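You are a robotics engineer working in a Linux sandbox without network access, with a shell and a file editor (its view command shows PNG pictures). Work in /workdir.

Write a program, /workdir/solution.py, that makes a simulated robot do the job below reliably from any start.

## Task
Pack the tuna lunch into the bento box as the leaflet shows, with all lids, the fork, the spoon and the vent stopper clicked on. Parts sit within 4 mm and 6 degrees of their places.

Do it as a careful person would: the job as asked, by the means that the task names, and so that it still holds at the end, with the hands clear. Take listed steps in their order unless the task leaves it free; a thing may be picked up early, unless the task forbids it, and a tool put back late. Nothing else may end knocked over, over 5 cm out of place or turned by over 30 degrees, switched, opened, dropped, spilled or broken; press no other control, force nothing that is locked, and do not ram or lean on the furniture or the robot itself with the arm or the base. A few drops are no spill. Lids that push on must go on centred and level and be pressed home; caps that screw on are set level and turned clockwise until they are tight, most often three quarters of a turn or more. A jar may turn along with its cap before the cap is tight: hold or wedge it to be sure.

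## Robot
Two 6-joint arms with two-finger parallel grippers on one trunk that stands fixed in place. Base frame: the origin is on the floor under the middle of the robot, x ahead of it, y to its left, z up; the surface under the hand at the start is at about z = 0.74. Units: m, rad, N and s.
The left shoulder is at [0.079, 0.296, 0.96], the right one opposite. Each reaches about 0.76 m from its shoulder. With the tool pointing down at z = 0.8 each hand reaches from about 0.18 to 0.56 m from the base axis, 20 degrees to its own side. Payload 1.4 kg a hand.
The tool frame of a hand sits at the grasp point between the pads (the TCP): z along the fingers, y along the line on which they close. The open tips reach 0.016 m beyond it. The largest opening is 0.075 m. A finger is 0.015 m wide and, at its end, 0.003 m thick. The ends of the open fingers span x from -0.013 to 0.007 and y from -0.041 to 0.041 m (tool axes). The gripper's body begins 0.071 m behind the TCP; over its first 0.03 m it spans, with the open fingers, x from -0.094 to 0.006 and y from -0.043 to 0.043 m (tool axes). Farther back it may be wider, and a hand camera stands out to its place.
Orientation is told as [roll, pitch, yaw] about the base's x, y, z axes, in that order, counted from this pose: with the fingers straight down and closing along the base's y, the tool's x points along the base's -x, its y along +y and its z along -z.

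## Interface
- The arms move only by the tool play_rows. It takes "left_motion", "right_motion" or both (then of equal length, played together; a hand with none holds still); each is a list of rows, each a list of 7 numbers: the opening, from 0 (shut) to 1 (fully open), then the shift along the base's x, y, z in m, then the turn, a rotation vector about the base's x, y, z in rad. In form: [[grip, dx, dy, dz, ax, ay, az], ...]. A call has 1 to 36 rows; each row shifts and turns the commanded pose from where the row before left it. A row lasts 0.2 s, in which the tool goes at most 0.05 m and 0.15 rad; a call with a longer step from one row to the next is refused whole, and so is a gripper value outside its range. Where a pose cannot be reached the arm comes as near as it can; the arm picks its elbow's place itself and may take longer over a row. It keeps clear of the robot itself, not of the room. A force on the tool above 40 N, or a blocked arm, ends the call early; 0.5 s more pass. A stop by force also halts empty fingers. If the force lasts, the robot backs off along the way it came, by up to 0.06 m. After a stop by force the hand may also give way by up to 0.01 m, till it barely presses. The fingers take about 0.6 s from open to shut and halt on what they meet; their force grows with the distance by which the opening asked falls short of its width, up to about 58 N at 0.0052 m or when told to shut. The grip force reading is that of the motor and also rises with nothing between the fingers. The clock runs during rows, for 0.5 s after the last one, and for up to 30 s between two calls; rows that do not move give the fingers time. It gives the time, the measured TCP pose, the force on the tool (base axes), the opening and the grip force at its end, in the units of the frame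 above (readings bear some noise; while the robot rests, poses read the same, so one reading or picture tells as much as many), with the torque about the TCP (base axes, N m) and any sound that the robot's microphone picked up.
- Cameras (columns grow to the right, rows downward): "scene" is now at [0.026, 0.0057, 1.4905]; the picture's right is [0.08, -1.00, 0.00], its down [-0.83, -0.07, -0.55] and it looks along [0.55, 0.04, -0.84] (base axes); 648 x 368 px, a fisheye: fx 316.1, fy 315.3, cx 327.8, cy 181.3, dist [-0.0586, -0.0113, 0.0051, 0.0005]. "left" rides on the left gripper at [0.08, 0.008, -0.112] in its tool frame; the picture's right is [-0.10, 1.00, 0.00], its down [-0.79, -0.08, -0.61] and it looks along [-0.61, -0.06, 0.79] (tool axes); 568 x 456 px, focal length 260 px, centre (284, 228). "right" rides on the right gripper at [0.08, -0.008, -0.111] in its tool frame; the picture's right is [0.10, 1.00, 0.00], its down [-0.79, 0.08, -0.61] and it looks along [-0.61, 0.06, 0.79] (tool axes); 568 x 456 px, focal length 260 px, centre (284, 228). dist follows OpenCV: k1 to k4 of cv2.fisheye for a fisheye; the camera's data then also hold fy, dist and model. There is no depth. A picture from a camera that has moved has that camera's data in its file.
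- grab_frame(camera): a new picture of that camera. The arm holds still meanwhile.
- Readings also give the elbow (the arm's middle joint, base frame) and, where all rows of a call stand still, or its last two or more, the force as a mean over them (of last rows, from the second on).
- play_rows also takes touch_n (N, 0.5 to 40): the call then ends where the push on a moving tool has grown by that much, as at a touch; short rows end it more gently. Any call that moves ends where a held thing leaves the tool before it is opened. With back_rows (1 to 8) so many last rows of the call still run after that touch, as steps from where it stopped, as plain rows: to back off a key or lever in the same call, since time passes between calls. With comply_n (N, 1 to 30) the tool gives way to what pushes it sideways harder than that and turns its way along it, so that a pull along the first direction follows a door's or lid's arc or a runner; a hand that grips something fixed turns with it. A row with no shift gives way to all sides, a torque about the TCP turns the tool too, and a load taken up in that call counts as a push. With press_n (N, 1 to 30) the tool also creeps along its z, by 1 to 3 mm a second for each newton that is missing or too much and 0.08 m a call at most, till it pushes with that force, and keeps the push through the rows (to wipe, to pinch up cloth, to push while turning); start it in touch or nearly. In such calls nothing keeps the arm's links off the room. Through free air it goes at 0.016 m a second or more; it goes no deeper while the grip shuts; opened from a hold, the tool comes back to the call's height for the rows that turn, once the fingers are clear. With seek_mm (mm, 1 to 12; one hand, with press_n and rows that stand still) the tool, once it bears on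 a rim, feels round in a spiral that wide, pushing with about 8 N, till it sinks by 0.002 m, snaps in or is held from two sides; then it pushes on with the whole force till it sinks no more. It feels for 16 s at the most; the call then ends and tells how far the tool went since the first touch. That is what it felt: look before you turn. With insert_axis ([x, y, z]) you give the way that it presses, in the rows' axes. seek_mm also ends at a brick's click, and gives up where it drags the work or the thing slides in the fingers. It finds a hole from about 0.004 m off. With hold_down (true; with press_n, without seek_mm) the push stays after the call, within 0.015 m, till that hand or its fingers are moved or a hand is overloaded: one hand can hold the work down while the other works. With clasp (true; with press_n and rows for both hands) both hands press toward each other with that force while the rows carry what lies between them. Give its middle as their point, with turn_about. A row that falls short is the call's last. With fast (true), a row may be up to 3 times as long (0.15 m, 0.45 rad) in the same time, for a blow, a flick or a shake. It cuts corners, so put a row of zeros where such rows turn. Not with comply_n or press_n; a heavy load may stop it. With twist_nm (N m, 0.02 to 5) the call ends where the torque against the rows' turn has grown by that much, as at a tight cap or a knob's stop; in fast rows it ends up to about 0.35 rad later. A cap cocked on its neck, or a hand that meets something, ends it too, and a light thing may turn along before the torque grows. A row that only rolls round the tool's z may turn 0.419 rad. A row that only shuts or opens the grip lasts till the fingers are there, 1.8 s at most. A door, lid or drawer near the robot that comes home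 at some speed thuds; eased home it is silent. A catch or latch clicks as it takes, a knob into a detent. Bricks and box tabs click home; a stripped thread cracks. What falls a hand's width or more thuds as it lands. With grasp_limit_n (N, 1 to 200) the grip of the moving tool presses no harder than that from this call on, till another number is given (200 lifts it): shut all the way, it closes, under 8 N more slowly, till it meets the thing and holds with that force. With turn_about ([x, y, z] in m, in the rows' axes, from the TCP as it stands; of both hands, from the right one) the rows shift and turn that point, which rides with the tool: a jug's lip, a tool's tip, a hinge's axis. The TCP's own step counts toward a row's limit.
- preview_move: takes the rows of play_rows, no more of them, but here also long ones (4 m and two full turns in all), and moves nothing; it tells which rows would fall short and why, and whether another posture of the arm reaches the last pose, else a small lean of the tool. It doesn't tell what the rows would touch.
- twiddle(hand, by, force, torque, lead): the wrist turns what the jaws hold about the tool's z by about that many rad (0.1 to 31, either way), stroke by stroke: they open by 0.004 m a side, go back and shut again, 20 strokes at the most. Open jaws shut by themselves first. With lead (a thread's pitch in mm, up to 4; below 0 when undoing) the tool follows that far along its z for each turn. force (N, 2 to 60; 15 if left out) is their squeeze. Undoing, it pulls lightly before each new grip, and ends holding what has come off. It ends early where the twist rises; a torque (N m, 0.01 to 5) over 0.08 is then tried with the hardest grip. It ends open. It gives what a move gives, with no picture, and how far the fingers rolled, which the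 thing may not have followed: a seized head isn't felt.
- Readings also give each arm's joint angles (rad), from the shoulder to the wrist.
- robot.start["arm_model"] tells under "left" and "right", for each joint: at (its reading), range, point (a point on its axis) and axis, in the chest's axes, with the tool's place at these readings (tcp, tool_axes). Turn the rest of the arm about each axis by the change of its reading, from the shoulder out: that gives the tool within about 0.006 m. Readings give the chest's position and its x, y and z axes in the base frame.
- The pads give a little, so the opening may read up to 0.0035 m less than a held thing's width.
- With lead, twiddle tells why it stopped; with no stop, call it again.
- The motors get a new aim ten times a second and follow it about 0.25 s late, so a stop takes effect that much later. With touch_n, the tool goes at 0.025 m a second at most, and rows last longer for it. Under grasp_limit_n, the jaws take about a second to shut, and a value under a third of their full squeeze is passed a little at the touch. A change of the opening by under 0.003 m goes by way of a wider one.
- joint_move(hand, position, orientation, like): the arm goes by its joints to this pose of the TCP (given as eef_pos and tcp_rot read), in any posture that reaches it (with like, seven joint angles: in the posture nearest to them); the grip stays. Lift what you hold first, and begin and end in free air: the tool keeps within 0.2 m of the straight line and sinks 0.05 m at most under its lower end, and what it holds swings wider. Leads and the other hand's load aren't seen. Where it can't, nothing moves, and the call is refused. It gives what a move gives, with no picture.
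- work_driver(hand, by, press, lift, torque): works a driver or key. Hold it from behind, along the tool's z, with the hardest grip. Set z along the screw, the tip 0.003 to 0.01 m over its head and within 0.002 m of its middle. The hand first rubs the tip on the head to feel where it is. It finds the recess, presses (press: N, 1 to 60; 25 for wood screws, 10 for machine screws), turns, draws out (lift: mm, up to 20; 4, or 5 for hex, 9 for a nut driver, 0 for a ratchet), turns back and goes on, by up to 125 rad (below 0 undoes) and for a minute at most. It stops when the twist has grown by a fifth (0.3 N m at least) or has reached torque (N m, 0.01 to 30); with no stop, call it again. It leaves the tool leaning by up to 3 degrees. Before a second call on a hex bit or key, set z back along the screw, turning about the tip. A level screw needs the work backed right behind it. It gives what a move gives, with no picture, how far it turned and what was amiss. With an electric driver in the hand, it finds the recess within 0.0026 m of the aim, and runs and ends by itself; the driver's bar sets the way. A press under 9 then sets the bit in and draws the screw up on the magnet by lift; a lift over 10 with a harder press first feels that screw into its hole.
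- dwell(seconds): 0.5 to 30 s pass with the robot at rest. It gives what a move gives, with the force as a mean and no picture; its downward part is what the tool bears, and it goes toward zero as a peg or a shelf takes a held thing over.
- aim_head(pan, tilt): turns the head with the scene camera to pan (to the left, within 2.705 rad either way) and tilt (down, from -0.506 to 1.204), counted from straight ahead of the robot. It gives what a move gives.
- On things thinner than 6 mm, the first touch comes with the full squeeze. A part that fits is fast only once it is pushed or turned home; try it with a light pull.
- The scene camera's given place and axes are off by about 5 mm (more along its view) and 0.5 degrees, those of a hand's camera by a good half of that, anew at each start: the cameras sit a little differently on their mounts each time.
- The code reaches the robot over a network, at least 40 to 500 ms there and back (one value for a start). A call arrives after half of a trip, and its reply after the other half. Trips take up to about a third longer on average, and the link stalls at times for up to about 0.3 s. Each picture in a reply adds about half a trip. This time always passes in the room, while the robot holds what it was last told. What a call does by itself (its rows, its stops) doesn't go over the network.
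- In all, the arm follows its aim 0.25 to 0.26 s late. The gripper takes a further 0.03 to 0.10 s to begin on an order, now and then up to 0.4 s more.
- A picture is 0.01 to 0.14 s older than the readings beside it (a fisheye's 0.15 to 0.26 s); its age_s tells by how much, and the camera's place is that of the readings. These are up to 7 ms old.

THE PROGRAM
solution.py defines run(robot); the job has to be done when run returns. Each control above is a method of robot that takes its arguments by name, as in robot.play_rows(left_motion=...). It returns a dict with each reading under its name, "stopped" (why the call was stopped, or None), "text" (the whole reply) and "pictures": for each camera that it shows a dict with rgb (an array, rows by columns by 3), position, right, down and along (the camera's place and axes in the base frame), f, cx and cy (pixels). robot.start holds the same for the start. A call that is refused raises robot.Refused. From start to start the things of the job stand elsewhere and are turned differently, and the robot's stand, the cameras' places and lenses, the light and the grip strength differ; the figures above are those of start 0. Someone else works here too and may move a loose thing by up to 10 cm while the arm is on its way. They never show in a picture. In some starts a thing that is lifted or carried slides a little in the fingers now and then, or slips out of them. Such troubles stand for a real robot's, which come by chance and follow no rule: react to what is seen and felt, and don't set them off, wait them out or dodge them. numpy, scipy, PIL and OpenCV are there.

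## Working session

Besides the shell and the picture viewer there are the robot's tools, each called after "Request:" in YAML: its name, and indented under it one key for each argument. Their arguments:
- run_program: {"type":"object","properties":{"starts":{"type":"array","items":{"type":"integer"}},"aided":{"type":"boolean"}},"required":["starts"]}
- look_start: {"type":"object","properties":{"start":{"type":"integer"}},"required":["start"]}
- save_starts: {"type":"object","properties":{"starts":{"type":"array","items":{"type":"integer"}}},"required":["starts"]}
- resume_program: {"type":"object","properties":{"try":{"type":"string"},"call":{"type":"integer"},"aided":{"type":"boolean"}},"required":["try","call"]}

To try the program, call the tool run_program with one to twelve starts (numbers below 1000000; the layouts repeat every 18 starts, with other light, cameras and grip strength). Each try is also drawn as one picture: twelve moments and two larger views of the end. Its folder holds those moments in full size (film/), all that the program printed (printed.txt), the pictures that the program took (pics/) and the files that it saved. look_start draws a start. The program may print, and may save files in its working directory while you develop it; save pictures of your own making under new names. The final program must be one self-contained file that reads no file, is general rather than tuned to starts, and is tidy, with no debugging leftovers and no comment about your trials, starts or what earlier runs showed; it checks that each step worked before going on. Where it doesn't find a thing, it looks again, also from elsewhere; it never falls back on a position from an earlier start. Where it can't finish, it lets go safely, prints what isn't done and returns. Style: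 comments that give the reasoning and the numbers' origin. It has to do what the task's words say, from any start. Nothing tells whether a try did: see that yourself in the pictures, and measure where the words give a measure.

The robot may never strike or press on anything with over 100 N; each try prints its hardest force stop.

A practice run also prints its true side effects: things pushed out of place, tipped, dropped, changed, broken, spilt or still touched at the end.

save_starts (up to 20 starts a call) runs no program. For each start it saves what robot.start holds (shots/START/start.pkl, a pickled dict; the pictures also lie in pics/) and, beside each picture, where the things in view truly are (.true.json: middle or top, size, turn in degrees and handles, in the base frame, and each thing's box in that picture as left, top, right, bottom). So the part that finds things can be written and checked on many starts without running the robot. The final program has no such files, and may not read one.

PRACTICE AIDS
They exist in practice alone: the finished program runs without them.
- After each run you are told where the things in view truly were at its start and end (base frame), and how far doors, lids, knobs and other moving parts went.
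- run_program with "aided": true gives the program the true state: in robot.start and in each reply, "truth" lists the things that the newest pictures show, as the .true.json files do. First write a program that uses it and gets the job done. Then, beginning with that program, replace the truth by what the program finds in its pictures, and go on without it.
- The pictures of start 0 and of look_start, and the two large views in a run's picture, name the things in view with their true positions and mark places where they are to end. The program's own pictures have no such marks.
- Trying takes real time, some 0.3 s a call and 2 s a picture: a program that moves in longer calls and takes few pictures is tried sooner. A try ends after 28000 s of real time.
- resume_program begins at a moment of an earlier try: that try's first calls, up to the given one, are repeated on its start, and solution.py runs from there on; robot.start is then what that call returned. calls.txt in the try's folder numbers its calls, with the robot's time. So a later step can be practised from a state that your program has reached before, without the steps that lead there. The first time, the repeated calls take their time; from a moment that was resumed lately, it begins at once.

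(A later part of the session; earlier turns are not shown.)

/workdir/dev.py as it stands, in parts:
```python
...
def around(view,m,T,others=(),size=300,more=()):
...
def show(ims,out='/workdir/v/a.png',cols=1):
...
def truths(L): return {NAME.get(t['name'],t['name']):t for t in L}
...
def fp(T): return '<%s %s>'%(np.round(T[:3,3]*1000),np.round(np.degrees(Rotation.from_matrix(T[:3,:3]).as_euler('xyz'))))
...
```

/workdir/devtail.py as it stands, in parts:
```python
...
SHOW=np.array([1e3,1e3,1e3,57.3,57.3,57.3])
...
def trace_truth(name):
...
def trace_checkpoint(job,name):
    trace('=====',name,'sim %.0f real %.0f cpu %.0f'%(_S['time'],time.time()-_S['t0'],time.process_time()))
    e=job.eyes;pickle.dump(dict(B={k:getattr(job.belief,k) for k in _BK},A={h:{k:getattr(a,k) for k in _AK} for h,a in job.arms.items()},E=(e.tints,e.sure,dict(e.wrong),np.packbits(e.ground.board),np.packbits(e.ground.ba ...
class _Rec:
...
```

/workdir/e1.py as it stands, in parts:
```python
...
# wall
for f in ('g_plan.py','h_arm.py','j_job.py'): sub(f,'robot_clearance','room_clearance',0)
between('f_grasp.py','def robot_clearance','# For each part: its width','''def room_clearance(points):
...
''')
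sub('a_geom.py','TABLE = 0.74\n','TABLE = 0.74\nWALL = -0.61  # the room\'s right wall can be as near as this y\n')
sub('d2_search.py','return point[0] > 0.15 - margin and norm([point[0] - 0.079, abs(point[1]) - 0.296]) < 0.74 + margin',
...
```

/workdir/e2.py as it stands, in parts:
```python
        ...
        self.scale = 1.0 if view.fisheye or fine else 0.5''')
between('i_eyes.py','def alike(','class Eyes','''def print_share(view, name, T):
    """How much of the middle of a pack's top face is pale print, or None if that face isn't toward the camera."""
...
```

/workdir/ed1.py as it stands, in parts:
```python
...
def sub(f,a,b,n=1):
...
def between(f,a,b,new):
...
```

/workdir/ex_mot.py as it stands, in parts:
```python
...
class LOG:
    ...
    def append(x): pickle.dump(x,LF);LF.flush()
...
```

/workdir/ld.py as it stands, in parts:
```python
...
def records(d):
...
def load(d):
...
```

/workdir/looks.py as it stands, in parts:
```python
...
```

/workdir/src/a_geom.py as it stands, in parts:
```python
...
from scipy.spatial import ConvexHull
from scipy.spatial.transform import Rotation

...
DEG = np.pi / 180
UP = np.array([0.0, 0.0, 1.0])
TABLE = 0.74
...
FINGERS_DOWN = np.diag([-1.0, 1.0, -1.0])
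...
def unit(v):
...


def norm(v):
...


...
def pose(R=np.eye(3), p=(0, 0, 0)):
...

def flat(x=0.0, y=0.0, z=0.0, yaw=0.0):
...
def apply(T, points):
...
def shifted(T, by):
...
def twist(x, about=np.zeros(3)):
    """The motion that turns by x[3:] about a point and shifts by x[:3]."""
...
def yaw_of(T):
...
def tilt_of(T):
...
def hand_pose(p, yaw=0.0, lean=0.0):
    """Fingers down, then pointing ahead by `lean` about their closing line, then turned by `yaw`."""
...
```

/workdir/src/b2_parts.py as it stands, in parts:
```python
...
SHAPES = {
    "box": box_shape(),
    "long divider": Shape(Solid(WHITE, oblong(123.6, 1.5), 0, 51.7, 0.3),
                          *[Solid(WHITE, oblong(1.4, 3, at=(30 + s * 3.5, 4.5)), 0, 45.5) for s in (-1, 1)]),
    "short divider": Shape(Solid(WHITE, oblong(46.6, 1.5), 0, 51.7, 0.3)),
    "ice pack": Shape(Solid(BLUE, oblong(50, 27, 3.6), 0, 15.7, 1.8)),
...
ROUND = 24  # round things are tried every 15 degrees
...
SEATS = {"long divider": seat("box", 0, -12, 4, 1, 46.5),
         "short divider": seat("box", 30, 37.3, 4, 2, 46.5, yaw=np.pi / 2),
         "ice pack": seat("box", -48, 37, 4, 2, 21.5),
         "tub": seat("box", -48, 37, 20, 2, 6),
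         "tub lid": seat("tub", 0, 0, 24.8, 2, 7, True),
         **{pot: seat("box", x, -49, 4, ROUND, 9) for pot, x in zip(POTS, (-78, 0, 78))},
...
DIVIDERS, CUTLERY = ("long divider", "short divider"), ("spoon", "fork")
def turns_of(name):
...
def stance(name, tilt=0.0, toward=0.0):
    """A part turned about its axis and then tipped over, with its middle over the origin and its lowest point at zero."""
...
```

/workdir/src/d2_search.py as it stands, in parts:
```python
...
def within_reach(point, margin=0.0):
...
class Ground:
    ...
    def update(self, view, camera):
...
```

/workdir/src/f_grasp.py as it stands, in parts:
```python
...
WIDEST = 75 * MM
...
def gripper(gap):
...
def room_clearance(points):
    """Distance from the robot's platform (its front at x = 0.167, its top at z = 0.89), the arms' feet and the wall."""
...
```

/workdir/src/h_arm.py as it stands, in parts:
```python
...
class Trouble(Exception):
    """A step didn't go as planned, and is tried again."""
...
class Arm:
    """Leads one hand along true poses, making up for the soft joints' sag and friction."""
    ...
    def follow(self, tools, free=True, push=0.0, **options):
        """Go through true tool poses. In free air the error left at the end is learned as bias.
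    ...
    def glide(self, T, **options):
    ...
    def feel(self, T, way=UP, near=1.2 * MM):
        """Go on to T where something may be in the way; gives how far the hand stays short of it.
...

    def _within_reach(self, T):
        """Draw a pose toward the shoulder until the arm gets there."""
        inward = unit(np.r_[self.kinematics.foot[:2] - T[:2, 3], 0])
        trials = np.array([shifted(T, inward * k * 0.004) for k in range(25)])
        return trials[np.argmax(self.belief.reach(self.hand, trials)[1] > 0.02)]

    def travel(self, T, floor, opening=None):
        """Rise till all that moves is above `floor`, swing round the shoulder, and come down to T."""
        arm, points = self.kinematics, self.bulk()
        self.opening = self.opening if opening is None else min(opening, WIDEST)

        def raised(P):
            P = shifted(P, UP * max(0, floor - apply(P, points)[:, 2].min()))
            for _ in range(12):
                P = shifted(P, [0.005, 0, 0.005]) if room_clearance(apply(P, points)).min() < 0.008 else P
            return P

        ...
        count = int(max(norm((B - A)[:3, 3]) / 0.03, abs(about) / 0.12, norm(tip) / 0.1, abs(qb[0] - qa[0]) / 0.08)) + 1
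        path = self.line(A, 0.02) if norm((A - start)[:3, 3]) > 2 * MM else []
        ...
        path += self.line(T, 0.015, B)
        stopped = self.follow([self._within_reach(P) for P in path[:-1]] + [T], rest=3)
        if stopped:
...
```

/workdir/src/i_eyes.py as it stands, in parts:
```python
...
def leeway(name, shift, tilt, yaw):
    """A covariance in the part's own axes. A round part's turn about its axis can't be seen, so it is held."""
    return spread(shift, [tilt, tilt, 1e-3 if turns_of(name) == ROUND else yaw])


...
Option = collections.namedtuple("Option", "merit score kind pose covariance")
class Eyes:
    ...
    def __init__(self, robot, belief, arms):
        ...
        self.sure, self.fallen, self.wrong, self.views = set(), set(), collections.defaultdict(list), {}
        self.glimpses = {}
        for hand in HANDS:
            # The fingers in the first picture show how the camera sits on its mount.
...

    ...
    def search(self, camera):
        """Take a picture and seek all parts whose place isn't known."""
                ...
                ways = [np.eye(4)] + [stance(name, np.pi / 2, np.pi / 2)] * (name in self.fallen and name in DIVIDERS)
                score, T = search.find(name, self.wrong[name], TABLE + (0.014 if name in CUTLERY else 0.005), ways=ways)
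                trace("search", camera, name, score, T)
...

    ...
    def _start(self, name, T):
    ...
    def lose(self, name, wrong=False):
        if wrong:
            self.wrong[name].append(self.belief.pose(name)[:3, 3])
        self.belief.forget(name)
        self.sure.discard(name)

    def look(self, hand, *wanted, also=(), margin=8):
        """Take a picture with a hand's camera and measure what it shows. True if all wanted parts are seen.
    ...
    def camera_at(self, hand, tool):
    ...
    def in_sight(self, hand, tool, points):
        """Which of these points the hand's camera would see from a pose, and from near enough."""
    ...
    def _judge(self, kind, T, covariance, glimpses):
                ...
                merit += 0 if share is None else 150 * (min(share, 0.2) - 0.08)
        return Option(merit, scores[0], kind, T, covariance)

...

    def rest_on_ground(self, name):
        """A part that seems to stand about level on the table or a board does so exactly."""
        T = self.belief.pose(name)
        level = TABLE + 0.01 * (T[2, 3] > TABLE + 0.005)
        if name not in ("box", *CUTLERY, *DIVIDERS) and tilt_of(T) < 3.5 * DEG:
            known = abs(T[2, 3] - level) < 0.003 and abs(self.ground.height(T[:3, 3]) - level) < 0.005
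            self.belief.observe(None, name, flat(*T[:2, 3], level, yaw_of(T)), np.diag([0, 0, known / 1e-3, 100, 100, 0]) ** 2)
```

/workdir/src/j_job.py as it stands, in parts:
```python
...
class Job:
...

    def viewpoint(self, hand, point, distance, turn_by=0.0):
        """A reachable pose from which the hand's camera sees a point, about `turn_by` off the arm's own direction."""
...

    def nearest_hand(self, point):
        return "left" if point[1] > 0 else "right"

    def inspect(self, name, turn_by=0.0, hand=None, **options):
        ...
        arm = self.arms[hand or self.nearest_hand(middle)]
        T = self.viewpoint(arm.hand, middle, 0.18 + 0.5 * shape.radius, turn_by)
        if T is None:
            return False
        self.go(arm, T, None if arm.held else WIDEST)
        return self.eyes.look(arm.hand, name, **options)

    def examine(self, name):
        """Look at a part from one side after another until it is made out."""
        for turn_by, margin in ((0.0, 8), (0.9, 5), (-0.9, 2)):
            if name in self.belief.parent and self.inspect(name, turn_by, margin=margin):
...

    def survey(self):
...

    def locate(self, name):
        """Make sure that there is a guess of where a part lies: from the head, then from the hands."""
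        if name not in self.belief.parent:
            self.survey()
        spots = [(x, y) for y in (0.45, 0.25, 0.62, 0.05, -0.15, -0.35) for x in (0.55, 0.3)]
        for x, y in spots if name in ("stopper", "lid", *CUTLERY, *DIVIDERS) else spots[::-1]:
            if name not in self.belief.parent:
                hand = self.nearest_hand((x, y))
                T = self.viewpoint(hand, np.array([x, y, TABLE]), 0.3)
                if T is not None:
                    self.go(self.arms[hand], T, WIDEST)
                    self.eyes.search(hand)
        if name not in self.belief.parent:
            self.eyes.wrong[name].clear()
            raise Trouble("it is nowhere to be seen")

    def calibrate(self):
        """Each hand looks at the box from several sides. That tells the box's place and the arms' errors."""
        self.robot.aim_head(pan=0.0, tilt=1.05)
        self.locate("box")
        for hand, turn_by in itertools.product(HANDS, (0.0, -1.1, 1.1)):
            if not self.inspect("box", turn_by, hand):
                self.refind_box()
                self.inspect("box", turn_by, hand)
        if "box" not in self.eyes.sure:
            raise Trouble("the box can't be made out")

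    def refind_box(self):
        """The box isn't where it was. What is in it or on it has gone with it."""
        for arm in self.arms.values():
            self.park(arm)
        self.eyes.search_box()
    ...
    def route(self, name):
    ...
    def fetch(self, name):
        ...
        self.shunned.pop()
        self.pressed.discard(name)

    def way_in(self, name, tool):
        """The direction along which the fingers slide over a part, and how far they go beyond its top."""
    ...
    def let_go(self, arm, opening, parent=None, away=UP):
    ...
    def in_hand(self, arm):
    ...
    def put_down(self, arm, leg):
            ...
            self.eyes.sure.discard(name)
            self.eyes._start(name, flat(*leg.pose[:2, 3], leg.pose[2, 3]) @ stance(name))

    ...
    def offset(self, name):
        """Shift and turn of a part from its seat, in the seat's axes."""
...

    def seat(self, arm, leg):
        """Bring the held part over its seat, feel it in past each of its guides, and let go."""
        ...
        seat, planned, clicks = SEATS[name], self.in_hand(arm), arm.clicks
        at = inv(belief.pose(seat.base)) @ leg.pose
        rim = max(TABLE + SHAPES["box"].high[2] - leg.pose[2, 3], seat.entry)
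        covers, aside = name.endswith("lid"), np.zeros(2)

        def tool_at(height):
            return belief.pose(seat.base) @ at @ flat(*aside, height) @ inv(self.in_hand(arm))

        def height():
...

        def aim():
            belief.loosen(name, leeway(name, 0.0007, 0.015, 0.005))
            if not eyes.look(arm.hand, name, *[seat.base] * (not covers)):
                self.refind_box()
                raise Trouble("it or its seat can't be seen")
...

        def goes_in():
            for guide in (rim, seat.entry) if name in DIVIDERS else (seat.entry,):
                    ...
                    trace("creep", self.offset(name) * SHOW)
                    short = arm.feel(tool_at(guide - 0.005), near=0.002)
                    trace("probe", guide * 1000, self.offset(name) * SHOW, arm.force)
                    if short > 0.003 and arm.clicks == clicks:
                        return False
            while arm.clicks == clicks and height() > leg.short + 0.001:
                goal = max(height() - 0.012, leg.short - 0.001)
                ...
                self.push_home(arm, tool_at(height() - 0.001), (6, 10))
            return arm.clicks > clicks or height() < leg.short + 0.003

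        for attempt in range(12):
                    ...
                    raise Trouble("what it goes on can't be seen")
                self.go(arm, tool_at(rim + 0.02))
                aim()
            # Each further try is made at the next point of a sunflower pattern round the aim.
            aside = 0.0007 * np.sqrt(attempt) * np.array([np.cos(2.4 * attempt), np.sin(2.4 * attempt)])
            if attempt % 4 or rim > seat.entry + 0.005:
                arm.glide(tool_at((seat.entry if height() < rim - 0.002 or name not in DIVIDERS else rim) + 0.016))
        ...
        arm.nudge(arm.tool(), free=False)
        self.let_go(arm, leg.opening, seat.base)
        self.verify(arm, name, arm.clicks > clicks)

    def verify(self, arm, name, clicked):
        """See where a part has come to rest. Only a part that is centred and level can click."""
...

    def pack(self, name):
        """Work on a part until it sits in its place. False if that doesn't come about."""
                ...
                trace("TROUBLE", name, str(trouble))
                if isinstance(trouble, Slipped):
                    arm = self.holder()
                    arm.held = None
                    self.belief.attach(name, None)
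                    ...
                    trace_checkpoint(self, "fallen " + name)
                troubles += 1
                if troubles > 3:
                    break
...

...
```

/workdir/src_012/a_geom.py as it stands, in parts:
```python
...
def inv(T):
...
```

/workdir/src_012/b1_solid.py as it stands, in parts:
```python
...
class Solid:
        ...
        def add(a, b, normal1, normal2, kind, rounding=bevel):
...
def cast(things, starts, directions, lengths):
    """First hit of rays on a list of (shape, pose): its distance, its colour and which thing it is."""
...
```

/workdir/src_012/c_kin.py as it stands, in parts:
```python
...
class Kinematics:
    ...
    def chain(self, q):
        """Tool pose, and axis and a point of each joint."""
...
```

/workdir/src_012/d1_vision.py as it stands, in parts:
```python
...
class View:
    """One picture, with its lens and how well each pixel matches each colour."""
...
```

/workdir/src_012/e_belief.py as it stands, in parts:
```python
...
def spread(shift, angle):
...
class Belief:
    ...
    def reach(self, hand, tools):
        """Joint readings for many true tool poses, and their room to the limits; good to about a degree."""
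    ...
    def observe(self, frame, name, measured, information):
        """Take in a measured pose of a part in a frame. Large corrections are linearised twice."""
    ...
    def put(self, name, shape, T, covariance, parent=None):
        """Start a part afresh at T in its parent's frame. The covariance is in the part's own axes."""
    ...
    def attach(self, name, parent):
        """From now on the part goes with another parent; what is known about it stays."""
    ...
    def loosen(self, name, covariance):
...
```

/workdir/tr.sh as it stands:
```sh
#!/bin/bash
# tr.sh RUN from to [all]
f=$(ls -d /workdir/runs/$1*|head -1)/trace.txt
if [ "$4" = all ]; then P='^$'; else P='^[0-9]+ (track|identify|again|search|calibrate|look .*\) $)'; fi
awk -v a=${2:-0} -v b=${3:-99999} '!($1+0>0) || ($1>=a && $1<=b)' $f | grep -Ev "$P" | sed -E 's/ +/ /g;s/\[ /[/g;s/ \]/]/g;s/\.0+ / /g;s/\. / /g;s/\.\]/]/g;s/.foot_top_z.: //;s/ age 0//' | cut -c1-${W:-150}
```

```bash
cd /workdir; export OMP_NUM_THREADS=1 OPENBLAS_NUM_THREADS=1; cat >> dev.py <<'E'
class _Fake:
    class Refused(Exception): pass
    def __init__(s,start): s.start=start;s.next=None
    def grab_frame(s,camera): return dict(pictures={camera:s.next})
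def fakejob(path):
    c=pickle.load(open(path,'rb'));r=_Fake(c['start']);job=Job(r);B=job.belief;B.__dict__.update(c['B']);B.shape.update({n:SHAPES[n] for n in B.nominal})
    for h,a in c['A'].items(): job.arms[h].__dict__.update(a)
    e=job.eyes;e.tints,e.sure,w,b,b2=c['E'][:5];e.ground.board,e.ground.bare=[np.unpackbits(x)[:250*560].reshape(250,560)>0 for x in(b,b2)];job.done=c['done'];return job
def pictures(d):
    out={};i=0
    for n,k,r in records(d):
        if n=='start': pass
        if n=='grab_frame': last=(k['camera'],r['pictures'][k['camera']])
        if n=='look': out[k['pic']]=(*last,k)
    return out
def _fm(a):
    if isinstance(a,np.ndarray) and a.shape==(4,4): return fp(a)
    if isinstance(a,(float,np.floating)): return '%.2f'%a
    if isinstance(a,(list,tuple)): return '('+' '.join(map(_fm,a))+')'
    return str(a)
def verbose(*only):
    global trace
    trace=lambda *a: print(*map(_fm,a)) if not only or a[0] in only else None
E
cat > t61.py <<'E'
import dev;from dev import *
dev.verbose('identify')
def go(run,ck,name,pics,fallen=False,T=None):
    d=glob.glob('runs/'+run+'*')[0];job=fakejob(d+'/ck_%d.pkl'%ck);P=pictures(d);ims=[];e=job.eyes;B=job.belief
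    if fallen: e.fallen.add(name)
    e.sure.discard(name)
    if T is None: k=P[pics[0]][2];T=k['camera']@k['W'][name];T=flat(*T[:2,3],.745,yaw_of(T))
    e._start(name,T)
    for p,m in zip(pics,(8,5,0,0,0)):
        hand,job.robot.next,k=P[p];job.arms[hand].gap=k['gap'];t=time.time();ok=e.look(hand,name,margin=m*9 if 'all' in sys.argv else m);print(p,ok,'%.1fs'%(time.time()-t),fp(B.pose(name)))
        v=View(job.robot.next,e.tints[hand]);C=inv(B.pose((hand,'camera')));Tb=B.pose(name) if ok else e.glimpses[name][1][0].pose
        ims.append(around(v,SHAPES[name],C@Tb,size=220))
        if ok: break
    return ims
if __name__=='__main__':
    ims=go('012_start33',515,'stopper',[95,96,97])+go('012_start33',515,'stopper',[112,113,114])
    show(ims,cols=6)
E
python t61.py all; grep -n "stopper" runs/012_start2[57]/trace.txt | grep look| cut -c1-120; grep -h "truth stopper" runs/012_start33/trace.txt; python - <<'E'
from dev import *
for n,k,r in records('runs/012_start33'):
    if isinstance(r,dict) and r.get('truth'):
        t=truths(r['truth'])
        if 'stopper' in t: s=t['stopper']
print(s)
E
```

```text
identify stopper ((pper 34 0.49 6.10) (pper 48 0.46 5.20) (pper 5 0.43 4.20) (pper 82 0.39 3.60) (pper 145 0.36 2.80))
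95 False 0.5s <[553. 223. 745.] [0. 0. 2.]>
identify stopper ((pper 81 0.63 14.80) (pper 41 0.47 12.80) (pper 33 0.56 12.00) (pper 127 0.44 9.50) (pper 6 0.44 7.70))
96 False 0.6s <[553. 223. 745.] [0. 0. 2.]>
identify stopper ((pper 81 0.56 22.20) (pper 32 0.43 16.70) (pper 16 0.66 14.80) (pper 164 0.51 10.70) (pper 128 0.33 10.40))
97 True 1.0s <[564. 212. 752.] [-65.  69.  40.]>
identify stopper ((pper 32 0.50 6.30) (pper 49 0.46 5.20) (pper 83 0.43 5.00) (pper 60 0.41 3.60) (pper 147 0.36 3.10))
112 False 0.4s <[556. 226. 745.] [0. 0. 6.]>
identify stopper ((pper 82 0.64 16.00) (pper 33 0.57 11.50) (pper 128 0.44 10.30) (pper 53 0.48 8.60) (pper 84 0.29 5.90))
113 False 0.7s <[556. 226. 745.] [0. 0. 6.]>
identify stopper ((pper 81 0.56 25.00) (pper 18 0.66 16.50) (pper 167 0.54 11.90) (pper 128 0.33 10.90) (pper 116 0.50 10.10))
114 True 1.0s <[565. 213. 752.] [-40.  79.  65.]>
runs/012_start25/trace.txt:482:409 look left pic 85 (stopper) MISSING
runs/012_start25/trace.txt:485:411 look left pic 86 (stopper) MISSING
runs/012_start25/trace.txt:488:413 look left pic 87 (stopper) 
runs/012_start25/trace.txt:492:415 look left pic 88 (stopper) 
runs/012_start25/trace.txt:498:423 look left pic 89 (stopper lid) 
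runs/012_start25/trace.txt:507:436 look left pic 90 (stopper) 
runs/012_start25/trace.txt:511:438 look left pic 91 (stopper) 
runs/012_start25/trace.txt:517:440 look left pic 92 (stopper) 
runs/012_start25/trace.txt:522:450 look left pic 93 (stopper) 
runs/012_start27/trace.txt:718:694 look left pic 125 (stopper) MISSING
runs/012_start27/trace.txt:721:696 look left pic 126 (stopper) MISSING
runs/012_start27/trace.txt:724:698 look left pic 127 (stopper) 
runs/012_start27/trace.txt:728:700 look left pic 128 (stopper) MISSING
runs/012_start27/trace.txt:731:702 look left pic 129 (stopper) 
{'name': 'vent stopper', 'centre': [0.557, 0.224, 0.748], 'size': [0.016, 0.016, 0.017], 'yaw': 12.0, 'tilt': 90, 'foot_top_z': [0.739, 0.758]}
```

View /workdir/v/a.png

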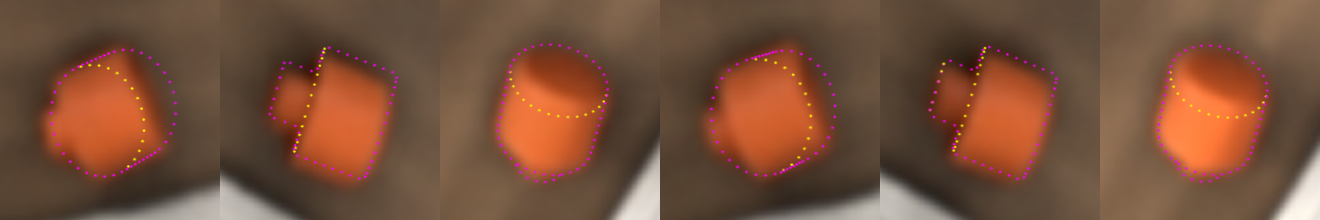

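```bash
cd /workdir; export OMP_NUM_THREADS=1 OPENBLAS_NUM_THREADS=1; cat > e3.py <<'E'
from ed1 import *
between('i_eyes.py','    def rest_on_ground',None,'''    def rest_on_ground(self, name):
        """A part that seems to stand or lie about level on the table or a board does so exactly."""
        shape, T = SHAPES[name], self.belief.pose(name)
        middle, tilt = apply(T, shape.middle), np.round(tilt_of(T) / (np.pi / 2)) * np.pi / 2
        if name in ("box", *CUTLERY, *DIVIDERS) or abs(tilt_of(T) - tilt) > 0.5 * DEG + 0.002 / shape.radius:
            return
        T = twist(np.r_[0, 0, 0, unit(np.cross(UP, T[:3, 2])) * (tilt - tilt_of(T))], middle) @ T
        foot = apply(T, shape.corners)[:, 2].min()
        level = TABLE + 0.01 * (foot > TABLE + 0.005)
        known = abs(foot - level) < 0.003 and abs(self.ground.height(middle) - level) < 0.005
        information = np.diag([0, 0, known / 1e-3, 100, 100, 0]) ** 2
        information[3:, 3:] -= 1e4 * np.sin(tilt) ** 2 * np.outer(T[:3, 2], T[:3, 2])  # on its side it may have rolled
        self.belief.observe(None, name, shifted(T, UP * (level - foot)), information)
''')
sub('i_eyes.py','''        return Option(merit, scores[0], kind, T, covariance)''','''        merit += 2 * (np.abs(np.sin(2 * tilt_of(T))) < 0.4)  # things mostly come to rest on a face
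        return Option(merit, scores[0], kind, T, covariance)''')
between('j_job.py','    def viewpoint(','    def nearest_hand','''    def viewpoints(self, hand, point, distance, turn_by=0.0):
        """Reachable poses from which the hand's camera sees a point; first those about `turn_by` off the arm's direction."""
        arm = self.arms[hand]
        ahead = apply(self.belief.mount[hand], unit(np.array([0, -0.3, 1])) * distance)  # clear of the fingers
        toward = point - arm.kinematics.foot
        choices = np.array(list(itertools.product(np.arange(-120, 121, 10) * DEG, np.arange(-20, 61, 10) * DEG, (1, 1.2, 1.5))))
        tools = np.array([hand_pose(point, np.arctan2(toward[1], toward[0]) + yaw, lean) @ flat(*-ahead * scale)
                          for yaw, lean, scale in choices])
        bulk = arm.bulk() @ tools[:, :3, :3].transpose(0, 2, 1) + tools[:, None, :3, 3]
        rise = np.maximum(self.floor(arm) - bulk[..., 2].min(1), 0)[:, None] * UP
        tools[:, :3, 3] += rise
        room = self.belief.reach(hand, tools)[1]
        cost = (np.abs(choices - [turn_by, 0, 1]) @ [1, 1, 2.4]) + np.exp(-room / 0.1) + 5 * rise[:, 2]
        order = np.argsort(cost)
        return tools[order[((room > 0.06) & (room_clearance(bulk + rise[:, None]).min(1) > 0.025))[order]]]

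''')
sub('j_job.py','''        T = self.viewpoint(arm.hand, middle, 0.18 + 0.5 * shape.radius, turn_by)
        if T is None:
            return False
        self.go(arm, T, None if arm.held else WIDEST)
''','''        tools = self.viewpoints(arm.hand, middle, 0.18 + 0.5 * shape.radius, turn_by)[:150:5]
        if not len(tools):
            return False
        shown = np.array([self.eyes.shown(arm.hand, T, name) for T in tools])
        self.go(arm, tools[np.argmax(shown >= 0.7 * shown.max())], None if arm.held else WIDEST)
''')
sub('j_job.py','((0.0, 8), (0.9, 5), (-0.9, 2))','((0.0, 8), (0.9, 5), (-0.9, 0))')
between('j_job.py','    def locate(','    def calibrate','''    def locate(self, name):
        """Make sure that there is a guess of where a part lies: from the head, then from the hands."""
        belief, eyes = self.belief, self.eyes
        if name not in belief.parent:
            self.survey()
        if name not in belief.parent:
            self.scan(name)
        if name not in belief.parent:
            eyes.wrong[name].clear()
            raise Trouble("it is nowhere to be seen")

    def scan(self, name):
        """Look over the table, each time from where most is seen of the places at which the part may be."""
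        belief, eyes = self.belief, self.eyes
        places = np.array([p for p in eyes.ground.points[::6, ::6].reshape(-1, 3) if within_reach(p)])
        from_head = places - belief.pose(("scene", "camera"))[:3, 3]
        hidden = cast([(SHAPES[n], belief.pose(n)) for n in belief.parent], places - from_head, unit(from_head), norm(from_head))[0]
        chance = (0.15 + np.isfinite(hidden)) * (0.05 + np.exp(-norm(places - eyes.last_seen.get(name, [0.4, 0.2, TABLE])) / 0.15))
        options = []
        for x, y in itertools.product((0.25, 0.42, 0.6), np.arange(-0.45, 0.7, 0.16)):
            hand = self.nearest_hand((x, y))
            options += [(hand, T) for T in self.viewpoints(hand, np.array([x, y, TABLE]), 0.26)[:240:20]]
        shows = np.array([eyes.in_sight(hand, T, places) for hand, T in options])
        for _ in range(14):
            if name not in belief.parent:
                k = np.argmax(shows @ chance)
                chance[shows[k]] *= 0.1
                self.go(self.arms[options[k][0]], options[k][1], WIDEST)
                eyes.search(options[k][0])

''')
sub('i_eyes.py','self.glimpses = {}\n','self.glimpses, self.last_seen = {}, {}\n')
sub('i_eyes.py','''        if wrong:
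            self.wrong[name].append(self.belief.pose(name)[:3, 3])
''','''        if wrong:
            self.wrong[name].append(self.belief.pose(name)[:3, 3])
        elif name in self.belief.parent:
            self.last_seen[name] = np.r_[self.belief.pose(name)[:2, 3], TABLE]
''')
sub('i_eyes.py','''TABLE + (0.014 if name in CUTLERY else 0.005), ways=ways)''','''TABLE + (0.014 if name in CUTLERY else 0.005), ways=ways)''')
# watcher
sub('h_arm.py','''    def _within_reach(''','''    def skeleton(self, tool):
        """Balls (middles and radii) along the arm, the hand and what it holds, with the hand at a pose."""
        joints = self.kinematics.chain(self.belief.reach(self.hand, tool)[0])[2]
        links = np.linspace(joints[1:4], joints[2:5], 6).reshape(-1, 3)
        points = gripper(self.gap).points[::4]
        if self.held:
            points = np.vstack([points, apply(self.belief.nominal[self.held], SHAPES[self.held].edges[::8, :3])])
        return np.vstack([links, apply(tool, points)]), np.r_[np.full(len(links), 0.05), np.full(len(points), 0.005)]

    def apart(self, tools, skeleton):
        """How near this arm comes to the other one on a way through these poses."""
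        return min((cdist(points, skeleton[0]) - radii[:, None] - skeleton[1]).min() for points, radii in map(self.skeleton, tools))

    def _within_reach(''')
sub('a_geom.py','from scipy.spatial.transform','from scipy.spatial.distance import cdist\nfrom scipy.spatial.transform')
between('h_arm.py','    def travel(','        def raised','''    def path(self, T, floor):
        """Rise till all that moves is above `floor`, swing round the shoulder, and come down to T."""
        arm, points = self.kinematics, self.bulk()

''')
between('h_arm.py','''        stopped = self.follow([self._within_reach(P) for P in path[:-1]]''',None,'''        return [self._within_reach(P) for P in path[:-1]] + [T]

    def travel(self, T, floor, opening=None):
        self.opening = self.opening if opening is None else min(opening, WIDEST)
        stopped = self.follow(self.path(T, floor), rest=3)
        if stopped:
            raise Trouble("the arm stopped on its way: " + stopped)
''')
sub('j_job.py','''    def seat(self, arm, leg):''','''    def watch(self, arm, lowest):
        """Bring the free hand's camera to the side of a held divider, which its own hand sees only edge-on."""
        other = next(a for a in self.arms.values() if a is not arm)
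        shape, plate, floor = SHAPES[arm.held], self.belief.pose(arm.held), self.floor(other)
        middle = apply(plate, shape.middle)
        holder = [np.concatenate(both) for both in zip(arm.skeleton(arm.tool()), arm.skeleton(lowest))]
        options = []
        for rank, T in enumerate(self.viewpoints(other.hand, middle - UP * 0.02, 0.17 + 0.6 * shape.radius)[::2]):
            sight_line = middle - self.eyes.camera_at(other.hand, T)[:3, 3]
            facing = min(abs(unit(sight_line) @ plate[:3, 1]), 0.7)
            if facing > 0.3 and len(options) < 60 and other.apart([T], holder) > 0.035:
                options.append((facing * self.eyes.shown(other.hand, T, arm.held) / norm(sight_line) / (300 + rank), T))
        for _, T in sorted(options, key=lambda o: -o[0])[:12]:
            if other.apart(other.path(T, floor), holder) > 0.025:
                other.travel(T, floor, WIDEST)
                return other
        return None

    def seat_pose(self, name):
        """The short divider spans from the box's slot to the long divider's, which has 1.4 mm of play lengthwise."""
        if name != "short divider" or "long divider" not in self.sure_parts():
            return SEATS[name].pose
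        play = np.clip(self.offset("long divider")[0], -0.0014, 0.0014)
        return flat(play / 2) @ SEATS[name].pose @ flat(yaw=play / 0.09)

    def seat(self, arm, leg):''')
sub('j_job.py','self.sure_parts()','self.eyes.sure')
sub('j_job.py','''        at = inv(belief.pose(seat.base)) @ leg.pose
''','''        spin = inv(belief.pose(seat.base) @ seat.pose) @ leg.pose
''')
sub('j_job.py','''        covers, aside = name.endswith("lid"), np.zeros(2)
''','''        covers, aside, watcher = name.endswith("lid"), np.eye(4), None
        guides = ["long divider"] * (name == "short divider")
''')
sub('j_job.py','''belief.pose(seat.base) @ at @ flat(*aside, height) @ inv(self.in_hand(arm))''','''belief.pose(seat.base) @ self.seat_pose(name) @ spin @ aside @ flat(z=height) @ inv(self.in_hand(arm))''')
sub('j_job.py','''            belief.loosen(name, leeway(name, 0.0007, 0.015, 0.005))
            if not eyes.look(arm.hand, name, *[seat.base] * (not covers)):
''','''            belief.loosen(name, leeway(name, [0.0007, 0.0001, 0.0007], [0.002, 0.015], 0.001) if name in DIVIDERS
                          else leeway(name, 0.0007, 0.015, 0.005))
            if watcher:
                eyes.look(watcher.hand, name, also=guides)
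            if not eyes.look(arm.hand, name, *[seat.base] * (not covers), also=guides):
''')
sub('i_eyes.py','return spread(shift, [tilt, tilt, 1e-3 if turns_of(name) == ROUND else yaw])','return spread(shift, [*np.broadcast_to(tilt, 2), 1e-3 if turns_of(name) == ROUND else yaw])')
sub('j_job.py','''                    short = arm.feel(tool_at(guide - 0.005), near=0.002)
                    trace("probe", guide * 1000, self.offset(name) * SHOW, arm.force)
                    if short > 0.003 and arm.clicks == clicks:
                        return False
''','''                    short = arm.feel(tool_at(guide - 0.005), near=0.002)
                    trace("probe", guide * 1000, self.offset(name) * SHOW, arm.force)
                    if short > 0.003 and arm.clicks == clicks or watcher and caught(guide):
                        return False
''')
sub('j_job.py','''        def goes_in():''','''        def caught(guide):
            """A plate that lands on one end swivels in the fingers and is hardly felt, so look."""
            belief.loosen(name, leeway(name, [0.0005, 0.0001, 0.001], [0.002, 0.02], 0.001))
            eyes.look(watcher.hand, name)
            trace("watched", self.offset(name) * SHOW)
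            return height() + abs(self.offset(name)[4]) * SHAPES[name].high[0] > guide - 0.0012

        def goes_in():''')
sub('j_job.py','''            return arm.clicks > clicks or height() < leg.short + 0.003
''','''            return arm.clicks > clicks or height() < leg.short + (0.006 if name in DIVIDERS else 0.003)
''')
between('j_job.py','''                self.go(arm, tool_at(rim + 0.02))
''','''            if attempt % 4 or rim''','''                if watcher is None:
                    self.go(arm, tool_at(rim + 0.02))
                    watcher = name in DIVIDERS and self.watch(arm, tool_at(0))
                    trace("watcher", watcher and watcher.tool())
                else:
                    arm.glide(tool_at(rim + 0.02))
                aim()
            # Each further try is made at the next point of a sunflower pattern round the aim.
            # A divider has room lengthwise, so for it the pattern is one of shift and turn across its slots.
            a, b = 0.0007 * np.sqrt(attempt) * np.array([np.cos(2.4 * attempt), np.sin(2.4 * attempt)])
            aside = flat(0, 0.7 * a, 0, 0.7 * b / SHAPES[name].radius) if watcher else flat(a, b)
''')
sub('j_job.py','watcher = name in DIVIDERS and self.watch(arm, tool_at(0))','watcher = self.watch(arm, tool_at(0)) if name in DIVIDERS else None')
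sub('j_job.py','''        self.let_go(arm, leg.opening, seat.base)
''','''        self.let_go(arm, leg.opening, seat.base)
        if watcher:
            eyes.look(watcher.hand, name)
''')
between('j_job.py','''                if isinstance(trouble, Slipped):''','''                troubles += 1''','''                if isinstance(trouble, Slipped):
                    self.after_slip(self.holder())
''')
sub('j_job.py','if troubles > 3:','if troubles > 5:')
sub('j_job.py','''    def pack(self, name):''','''    def after_slip(self, arm):
        """Look below the place where a part has left the fingers."""
        name, arm.held = arm.held, None
        self.belief.attach(name, None)
        trace("fell from", self.belief.pose(name))
        self.eyes.lose(name)
        self.eyes.fallen.add(name)
        for T in self.viewpoints(arm.hand, self.eyes.last_seen[name], 0.28)[:1]:
            self.go(arm, T, WIDEST)
            self.eyes.search(arm.hand)
        trace_truth(name)
        trace_checkpoint(self, "fallen " + name)

    def pack(self, name):''')
sub('j_job.py','''        self.pressed.discard(name)
''','''        self.pressed.discard(name)
        eyes.fallen.discard(name)
''')
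sub('j_job.py','''            self.eyes._start(name, flat(*leg.pose[:2, 3], leg.pose[2, 3]) @ stance(name))''','''            self.eyes.fallen.add(name)''')
E
python e3.py; sed -i 's/np.packbits(e.ground.bare)),done/np.packbits(e.ground.bare),e.fallen,e.last_seen),done/; s/e.tints,e.sure,w,b,b2=c\[.E.\];/e.tints,e.sure,w,b,b2=c["E"][:5];e.fallen,e.last_seen=c["E"][5:] or (set(),{});/' devtail.py; grep -n "viewpoint(" src/*.py; cat > t62.py <<'E'
import dev;from dev import *
for run in ('18','19','21','22','25','27','31','33'):
  for name in DIVIDERS:
    job=fakejob('runs/012_start%s/ck_17.pkl'%run);B=job.belief
    if name not in B.parent: print(run,name,'unknown');continue
    L=job.route(name)
    if not L: print(run,name,'no route');continue
    leg=L[-1];arm=job.arms[leg.hand];other=[a for a in job.arms.values() if a is not arm][0]
    B.q[other.hand]=B.reach(other.hand,Arm.PARKED[other.hand])[0]
    tool=shifted(leg.pose,UP*0.078)@leg.grasp;B.q[leg.hand]=B.reach(leg.hand,tool)[0];B.put(name,SHAPES[name],inv(leg.grasp),spread(.001,.01),leg.hand);arm.held=name;arm.gap=.002
    got=[];other.travel=lambda T,*a:got.append(T);t=time.time();job.watch(arm,leg.pose@leg.grasp)
    if got: s=apply(B.pose(name),SHAPES[name].middle)-job.eyes.camera_at(other.hand,got[0])[:3,3]
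    print(run,name,leg.hand,'%.1fs'%(time.time()-t),got and (fp(got[0]@pose(FINGERS_DOWN)),'facing %.2f dist %.2f shown %.2f'%(abs(unit(s)@B.pose(name)[:3,1]),norm(s),job.eyes.shown(other.hand,got[0],name))))
job=fakejob('runs/012_start27/ck_692.pkl');job.eyes.lose('stopper');got=[];job.go=lambda a,T,o:got.append((a.hand,T));job.eyes.search=lambda h:0;t=time.time();job.scan('stopper');print(time.time()-t,job.eyes.last_seen)
for h,T in got[:6]: print(h,fp(T@pose(FINGERS_DOWN)),job.eyes.in_sight(h,T,job.eyes.last_seen['stopper'][None]+UP*.008))
E
python t62.py
```

```text
18 long divider left 0.3s ('<[267. 161. 930.] [ -0. -60.  78.]>', 'facing 0.94 dist 0.25 shown 0.80')
18 short divider left 0.1s []
19 long divider left 0.2s ('<[372.  97. 926.] [  0. -60.  39.]>', 'facing 0.66 dist 0.30 shown 0.83')
19 short divider left 0.1s ('<[541.  67. 926.] [  0. -60.  94.]>', 'facing 0.93 dist 0.24 shown 0.39')
21 long divider left 0.3s ('<[301. -23. 928.] [  0. -50.  35.]>', 'facing 0.72 dist 0.29 shown 0.84')
21 short divider left 0.2s []
22 long divider left 0.4s ('<[354. -12. 911.] [  0. -50. 107.]>', 'facing 0.95 dist 0.26 shown 1.14')
22 short divider left 0.3s []
25 long divider left 0.3s ('<[274. -20. 911.] [ -0. -50.  66.]>', 'facing 0.90 dist 0.26 shown 0.80')
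25 short divider left 0.1s []
27 long divider left 0.1s ('<[354.  77. 927.] [  0. -50.  39.]>', 'facing 0.67 dist 0.30 shown 0.83')
27 short divider left 0.1s ('<[511.  40. 926.] [  0. -60.  94.]>', 'facing 0.94 dist 0.24 shown 0.34')
31 long divider left 0.2s ('<[ 294. -103.  925.] [ -0. -50.  55.]>', 'facing 0.53 dist 0.29 shown 0.82')
31 short divider left 0.2s []
33 long divider left 0.3s ('<[323. -35. 928.] [  0. -60.  46.]>', 'facing 0.64 dist 0.25 shown 1.05')
33 short divider left 0.2s ('<[337. -20. 928.] [  0. -60.  82.]>', 'facing 0.95 dist 0.24 shown 0.36')
2.0010693073272705 {'stopper': array([0.6 , 0.17, 0.74])}
left <[567. 397. 871.] [  0. -20. -55.]> [False]
left <[594. 139. 868.] [  0. -50. -87.]> [False]
left <[362.  -8. 881.] [  0. -20.  33.]> [False]
left <[564. 235. 871.] [ -0. -20. -52.]> [False]
left <[391. 560. 871.] [  0. -20. -60.]> [False]
right <[ 575. -248.  929.] [  0.  20. 121.]> [False]
```

```bash
cd /workdir; export OMP_NUM_THREADS=1 OPENBLAS_NUM_THREADS=1; cat > t63.py <<'E'
import dev;from dev import *
job=fakejob('runs/012_start27/ck_692.pkl');B=job.belief;print(fp(B.pose('box')),fp(B.pose('lid')),fp(B.pose('stopper')),apply(inv(B.pose('box')),B.pose('stopper')[:3,3]));p=B.pose('stopper')[:3,3]+UP*.005;job.eyes.lose('stopper')
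T=job.viewpoints('left',p,.26);s=np.array([job.eyes.in_sight('left',t,p[None])[0] for t in T]);print(len(T),np.flatnonzero(s)[:20]);print([fp(t@pose(FINGERS_DOWN)) for t in T[s][:3]])
job=fakejob('runs/012_start21/ck_17.pkl');B=job.belief;name='short divider'
leg=job.route(name)[-1];arm=job.arms[leg.hand];other=job.arms['right'];B.q['right']=B.reach('right',Arm.PARKED['right'])[0]
tool=shifted(leg.pose,UP*0.078)@leg.grasp;B.q[leg.hand]=B.reach(leg.hand,tool)[0];B.put(name,SHAPES[name],inv(leg.grasp),spread(.001,.01),leg.hand);arm.held=name;arm.gap=.002
print(fp(tool@pose(FINGERS_DOWN)));plate=B.pose(name);middle=apply(plate,SHAPES[name].middle);holder=arm.skeleton(tool)
for T in job.viewpoints('right',middle-UP*.02,.2)[::12][:25]:
    s=middle-job.eyes.camera_at('right',T)[:3,3];print(fp(T@pose(FINGERS_DOWN)),'%.2f %.3f %.3f'%(abs(unit(s)@plate[:3,1]),other.apart([T],holder),other.apart(other.path(T,.83),holder)))
E
python t63.py
```

```text
<[493. 158. 740.] [ -0.  -0. -94.]> <[493. 158. 794.] [ -0.  -0. -94.]> <[601. 166. 745.] [0. 0. 0.]> [-0.02  0.11  0.01]
193 [149 162 181 184]
['<[580. 143. 877.] [   0.   20. -134.]>', '<[593. 196. 877.] [  0.  20. 106.]>', '<[575. 138. 903.] [   0.   20. -134.]>']
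<[461.  25. 867.] [  0. -15.  -4.]>
<[447.  16. 912.] [  0. -20.  39.]> 0.47 -0.070 -0.070
<[445.   1. 911.] [  0. -30.  59.]> 0.70 -0.043 -0.044
<[439.  -9. 910.] [ -0. -40.  59.]> 0.78 -0.034 -0.034
<[446. -12. 910.] [  0. -40.  69.]> 0.83 -0.034 -0.034
<[413. -12. 909.] [ -0. -50.  39.]> 0.65 -0.011 -0.012
<[456.   5. 912.] [  0. -20.  79.]> 0.66 -0.055 -0.055
<[425.  -1. 926.] [ -0. -30.  39.]> 0.54 -0.037 -0.047
<[442.  32. 912.] [  0. -20. -11.]> 0.06 -0.082 -0.085
<[459. -26. 909.] [ -0. -50.  89.]> 0.92 -0.019 -0.019
<[449. -33. 926.] [ -0. -60.  79.]> 0.93 0.004 0.004
<[466. -10. 911.] [ -0. -30.  99.]> 0.75 -0.035 -0.035
<[437.  42. 911.] [  0. -30. -31.]> 0.33 -0.094 -0.094
<[454.   0. 932.] [  0. -20.  79.]> 0.63 -0.047 -0.047
<[390. -29. 926.] [  0. -60.  39.]> 0.66 -0.007 -0.007
<[382. -16. 926.] [  0. -60.  29.]> 0.54 -0.005 -0.006
<[459. -47. 926.] [  0. -60.  89.]> 0.94 0.011 0.011
<[395.  53. 926.] [  0. -60. -21.]> 0.25 -0.042 -0.048
<[405.  50. 917.] [  0. -40. -21.]> 0.23 -0.064 -0.064
<[391.  56. 909.] [  0. -50. -21.]> 0.25 -0.050 -0.050
<[418.  49. 924.] [  0.  20. 149.]> 0.06 -0.077 -0.083
```

```bash
cd /workdir; export OMP_NUM_THREADS=1 OPENBLAS_NUM_THREADS=1; cat > moves.py <<'E'
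"""moves.py RUN: truth changes of things not in hand"""
from dev import *
for d in sorted(sum([glob.glob('runs/'+a+'*') for a in sys.argv[2:]],[])):
    last={};c=0;out=[]
    for n,k,r in records(d):
        if n in('move','look'): continue
        c+=n!='start'
        for m,t in truths(r.get('truth') or []).items():
            p=np.r_[np.array(t['centre'])*1000,t['yaw']]
            if m==sys.argv[1] and (m not in last or np.abs(p-last[m]).max()>2.5): out.append('%d:%s'%(c,np.int32(p)));last[m]=p
    print(d[5:],' '.join(out[:14]).replace('  ',' '))
E
python moves.py box 012; python moves.py stopper 012_start27; W=170 ./tr.sh 012_start27 525 545; W=170 ./tr.sh 012_start27 573 602
```

```text
012_start18 0:[296 273 771  3]
012_start19 0:[505 183 771 -98] 95:[502 184 771 -98]
012_start21 0:[431 53 771 -94] 91:[431 50 771 -94] 391:[431 47 771 -94]
012_start22 0:[ 331  85 771 -162]
012_start25 0:[312 92 771 -2]
531 at grasp [0.4 -0.2 -1.6 0.1 -0.1 -0.2]
532 gap crackers 0.050 <[16 1 29.2] [-179.9 -40 179.8]>
532 route crackers 0.619 ((right 1 40 [525 71 776] 55 0))
534 look right pic 88 (crackers box) MISSING
536 TROUBLE crackers it or its seat can't be seen
536 route crackers 0.617 ((right 1 40 [521 68 777] 55 0))
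538 look right pic 90 (crackers box) MISSING
539 reply right stopped in row 6 (right hand): the held thing left the tool; the commanded pose is now the measured one
540 TROUBLE crackers it slipped out of the fingers
540 fell from <[553.1 -43.8 850.6] [-0.7 4.8 70.2]>
573 seated crackers False True True [0.8 -0.4 0 0.1 -0.6 0]
573 truth crackers [77.6 36.5 26] yaw 0 {'tilt': 0, [0.744, 0.788]} box (0.493 0.161 0.771) -94.000
573 ===== lid sim 1032 real 1385 cpu 94
575 route lid 0.339 ((left 0 0 [440 539 789] 32 0) (left 1 0 [494 159 832] 19 0))
584 at grasp [-1.7 -0.5 -0.7 -0.2 0.4 0.1]
585 gap lid 0.013 <[-1.2 -0.6 37.2] [-179.9 0.2 -179.9]>
585 route lid 0.022 ((left 1 0 [494 160 832] 19 0))
586 reply left stopped in row 10 (left hand): the held thing left the tool; the commanded pose is now the measured one
587 TROUBLE lid it slipped out of the fingers
587 fell from <[445.5 405.2 826.6] [-0.2 0.4 -27.1]>
593 truth lid [-370.3 -80 27] yaw 93 {'tilt': 0, [0.75, 0.785]} box (0.493 0.161 0.771) -94.000
593 ===== fallen lid sim 1068 real 1418 cpu 97
597 route lid 0.339 ((left 0 0 [441 534 789] 32 0) (left 1 0 [494 158 832] 19 0))
599 route lid 0.333 ((left 0 0 [440 518 788] 32 0) (left 1 0 [494 158 832] 19 0))
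601 look left pic 108 (lid) MISSING
601 TROUBLE lid it has gone from its placeTraceback (most recent call last):
  File "/workdir/moves.py", line 9, in <module>
    p=np.r_[np.array(t['centre'])*1000,t['yaw']]
                                       ~^^^^^^^
KeyError: 'yaw'
Traceback (most recent call last):
  File "/workdir/moves.py", line 9, in <module>
    p=np.r_[np.array(t['centre'])*1000,t['yaw']]
                                       ~^^^^^^^
KeyError: 'yaw'
```

```bash
cd /workdir; export OMP_NUM_THREADS=1 OPENBLAS_NUM_THREADS=1; sed -i "s/t\['yaw'\]\]/t.get('yaw',0)]/" moves.py; python moves.py box 012_start27 012_start3; python moves.py stopper 012_start27; python moves.py crackers 012_start27;  python moves.py lid 012_start27;W=170 ./tr.sh 012_start27 480 524
```

```text
012_start27 0:[475 168 771 -95] 90:[482 165 771 -94] 91:[485 164 771 -93] 92:[488 163 771 -93] 95:[493 161 771 -93] 97:[489 161 771 -94] 123:[493 161 771 -94]
012_start31 0:[376  7 771 -90]
012_start33 0:[382 42 771 90]
012_start27 536:[ 612 173 748 -155]
012_start27 0:[ 651 -280 767 -179] 533:[525 82 817 -94] 535:[ 204 -400 967 138] 537:[520 75 818 -92] 539:[512 -79 772 -80] 561:[526 84 843 -94] 563:[527 84 794 -93] 565:[527 84 788 -93] 566:[523 82 782 -94] 567:[524 82 777 -94] 568:[524 81 771 -94] 569:[524 81 766 -94]
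012_start27 0:[439 543 767  0] 586:[439 536 767 -1] 598:[414 519 767 -1] 613:[289 159 842 -94] 615:[494 162 838 -94] 617:[492 163 830 -94] 618:[493 162 827 -94] 619:[494 161 824 -94] 621:[493 161 816 -94] 622:[493 161 813 -94]
480 creep [-0.1 -0 9.4 0.2 0.1 0]
481 probe 7 [-0.9 0.4 3.7 0 0.1 0] [0.3 0.8 1.2]
482 down -1 [-0.8 0.5 0.6 0.3 0.1 0] [-7.7 2.5 2]
483 reply left heard: snap
483 pushed 6 1 [-0.2 1 -2 0.2 0.1 0.2] [-8.3 1.6 6.4]
487 seated celery pot lid True True True [-0.1 0 -0 0 0 0]
487 truth celery pot lid [0.4 -49.1 42] yaw -85 {'tilt': 0, [0.777, 0.787]} box (0.493 0.161 0.771) -94.000
487 ===== onion pot lid sim 843 real 1164 cpu 72
487 route onion pot lid inf None
492 route onion pot lid 0.132 ((left 0 0 [293 -86 767] 64 0) (left 1 0 [439 85 795] 50 0))
501 at grasp [-0.4 0.1 -0.3 0 0.1 -0.1]
502 gap onion pot lid 0.045 <[-0.3 0.9 17.1] [-179.9 0.1 -165]>
502 route onion pot lid 0.123 ((left 1 0 [439 84 794] 50 0))
506 aimed [-1.5 4.3 41.7 0.2 0.2 -0]
508 aimed [0.9 0.1 24.1 -0.2 -0.1 -0]
513 creep [0.2 -0.4 9.7 0 0 -0]
514 probe 7 [-0.1 -0.4 1.9 0.1 0 -0] [-2.7 1.2 0.3]
515 down -1 [0.1 -0.3 -0.1 0.1 0 -0] [1.1 0.1 1.2]
516 reply left heard: snap
516 pushed 6 1 [0.9 0.2 -1.2 0.2 -0 -0.2] [0.3 0.7 6.9]
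520 seated onion pot lid True True True [-0 -0.1 0 0 -0 0]
520 truth onion pot lid [78.6 -48.6 42] yaw -50 {'tilt': 0, [0.777, 0.787]} box (0.493 0.161 0.771) -94.000
520 ===== crackers sim 921 real 1265 cpu 89
520 route crackers 0.704 ((right 0 40 [645 -286 782] 68 0) (right 1 40 [525 69 781] 55 0))
```

```bash
cd /workdir; export OMP_NUM_THREADS=1 OPENBLAS_NUM_THREADS=1; W=150 ./tr.sh 012_start27 80 100; W=150 ./tr.sh 012_start27 534 534 all; python looks.py 012_start27 88 90 big
```

```text
81 creep [6.3 -1.1 55.2 -0.1 -1.5 0.2]
82 probe 45 [10.1 -2 54.4 -0.3 -2.4 -0] [-2.9 0.3 5.9]
84 aimed [-10.4 5.5 52.1 0.6 1.8 -0.2]
89 creep [-1.3 -0.6 47.1 0.1 0.1 -0.3]
93 probe 45 [11.9 -2.1 42.4 -0.8 -2.6 0.1] [-3.8 0.6 4.2]
96 down 30.425 [17.3 -4.1 40.9 -1.2 -4 0.2] [-0.4 0.2 4.8]
98 aimed [-8.3 1.4 61.2 -0.4 -0.7 -0.6]
534 track crackers 0.218 0.258 1.296
534 again crackers 0.258 0.243
534 track box 0.547 1.633 1.350
534 identify stopper ((pper 1 0.610 7) (pper 0 0.410 3) (pper -1 0.390 3) (pper 0 0.330 1) (pper 0 0.290 0))
534 look right pic 88 (crackers box) MISSING
```

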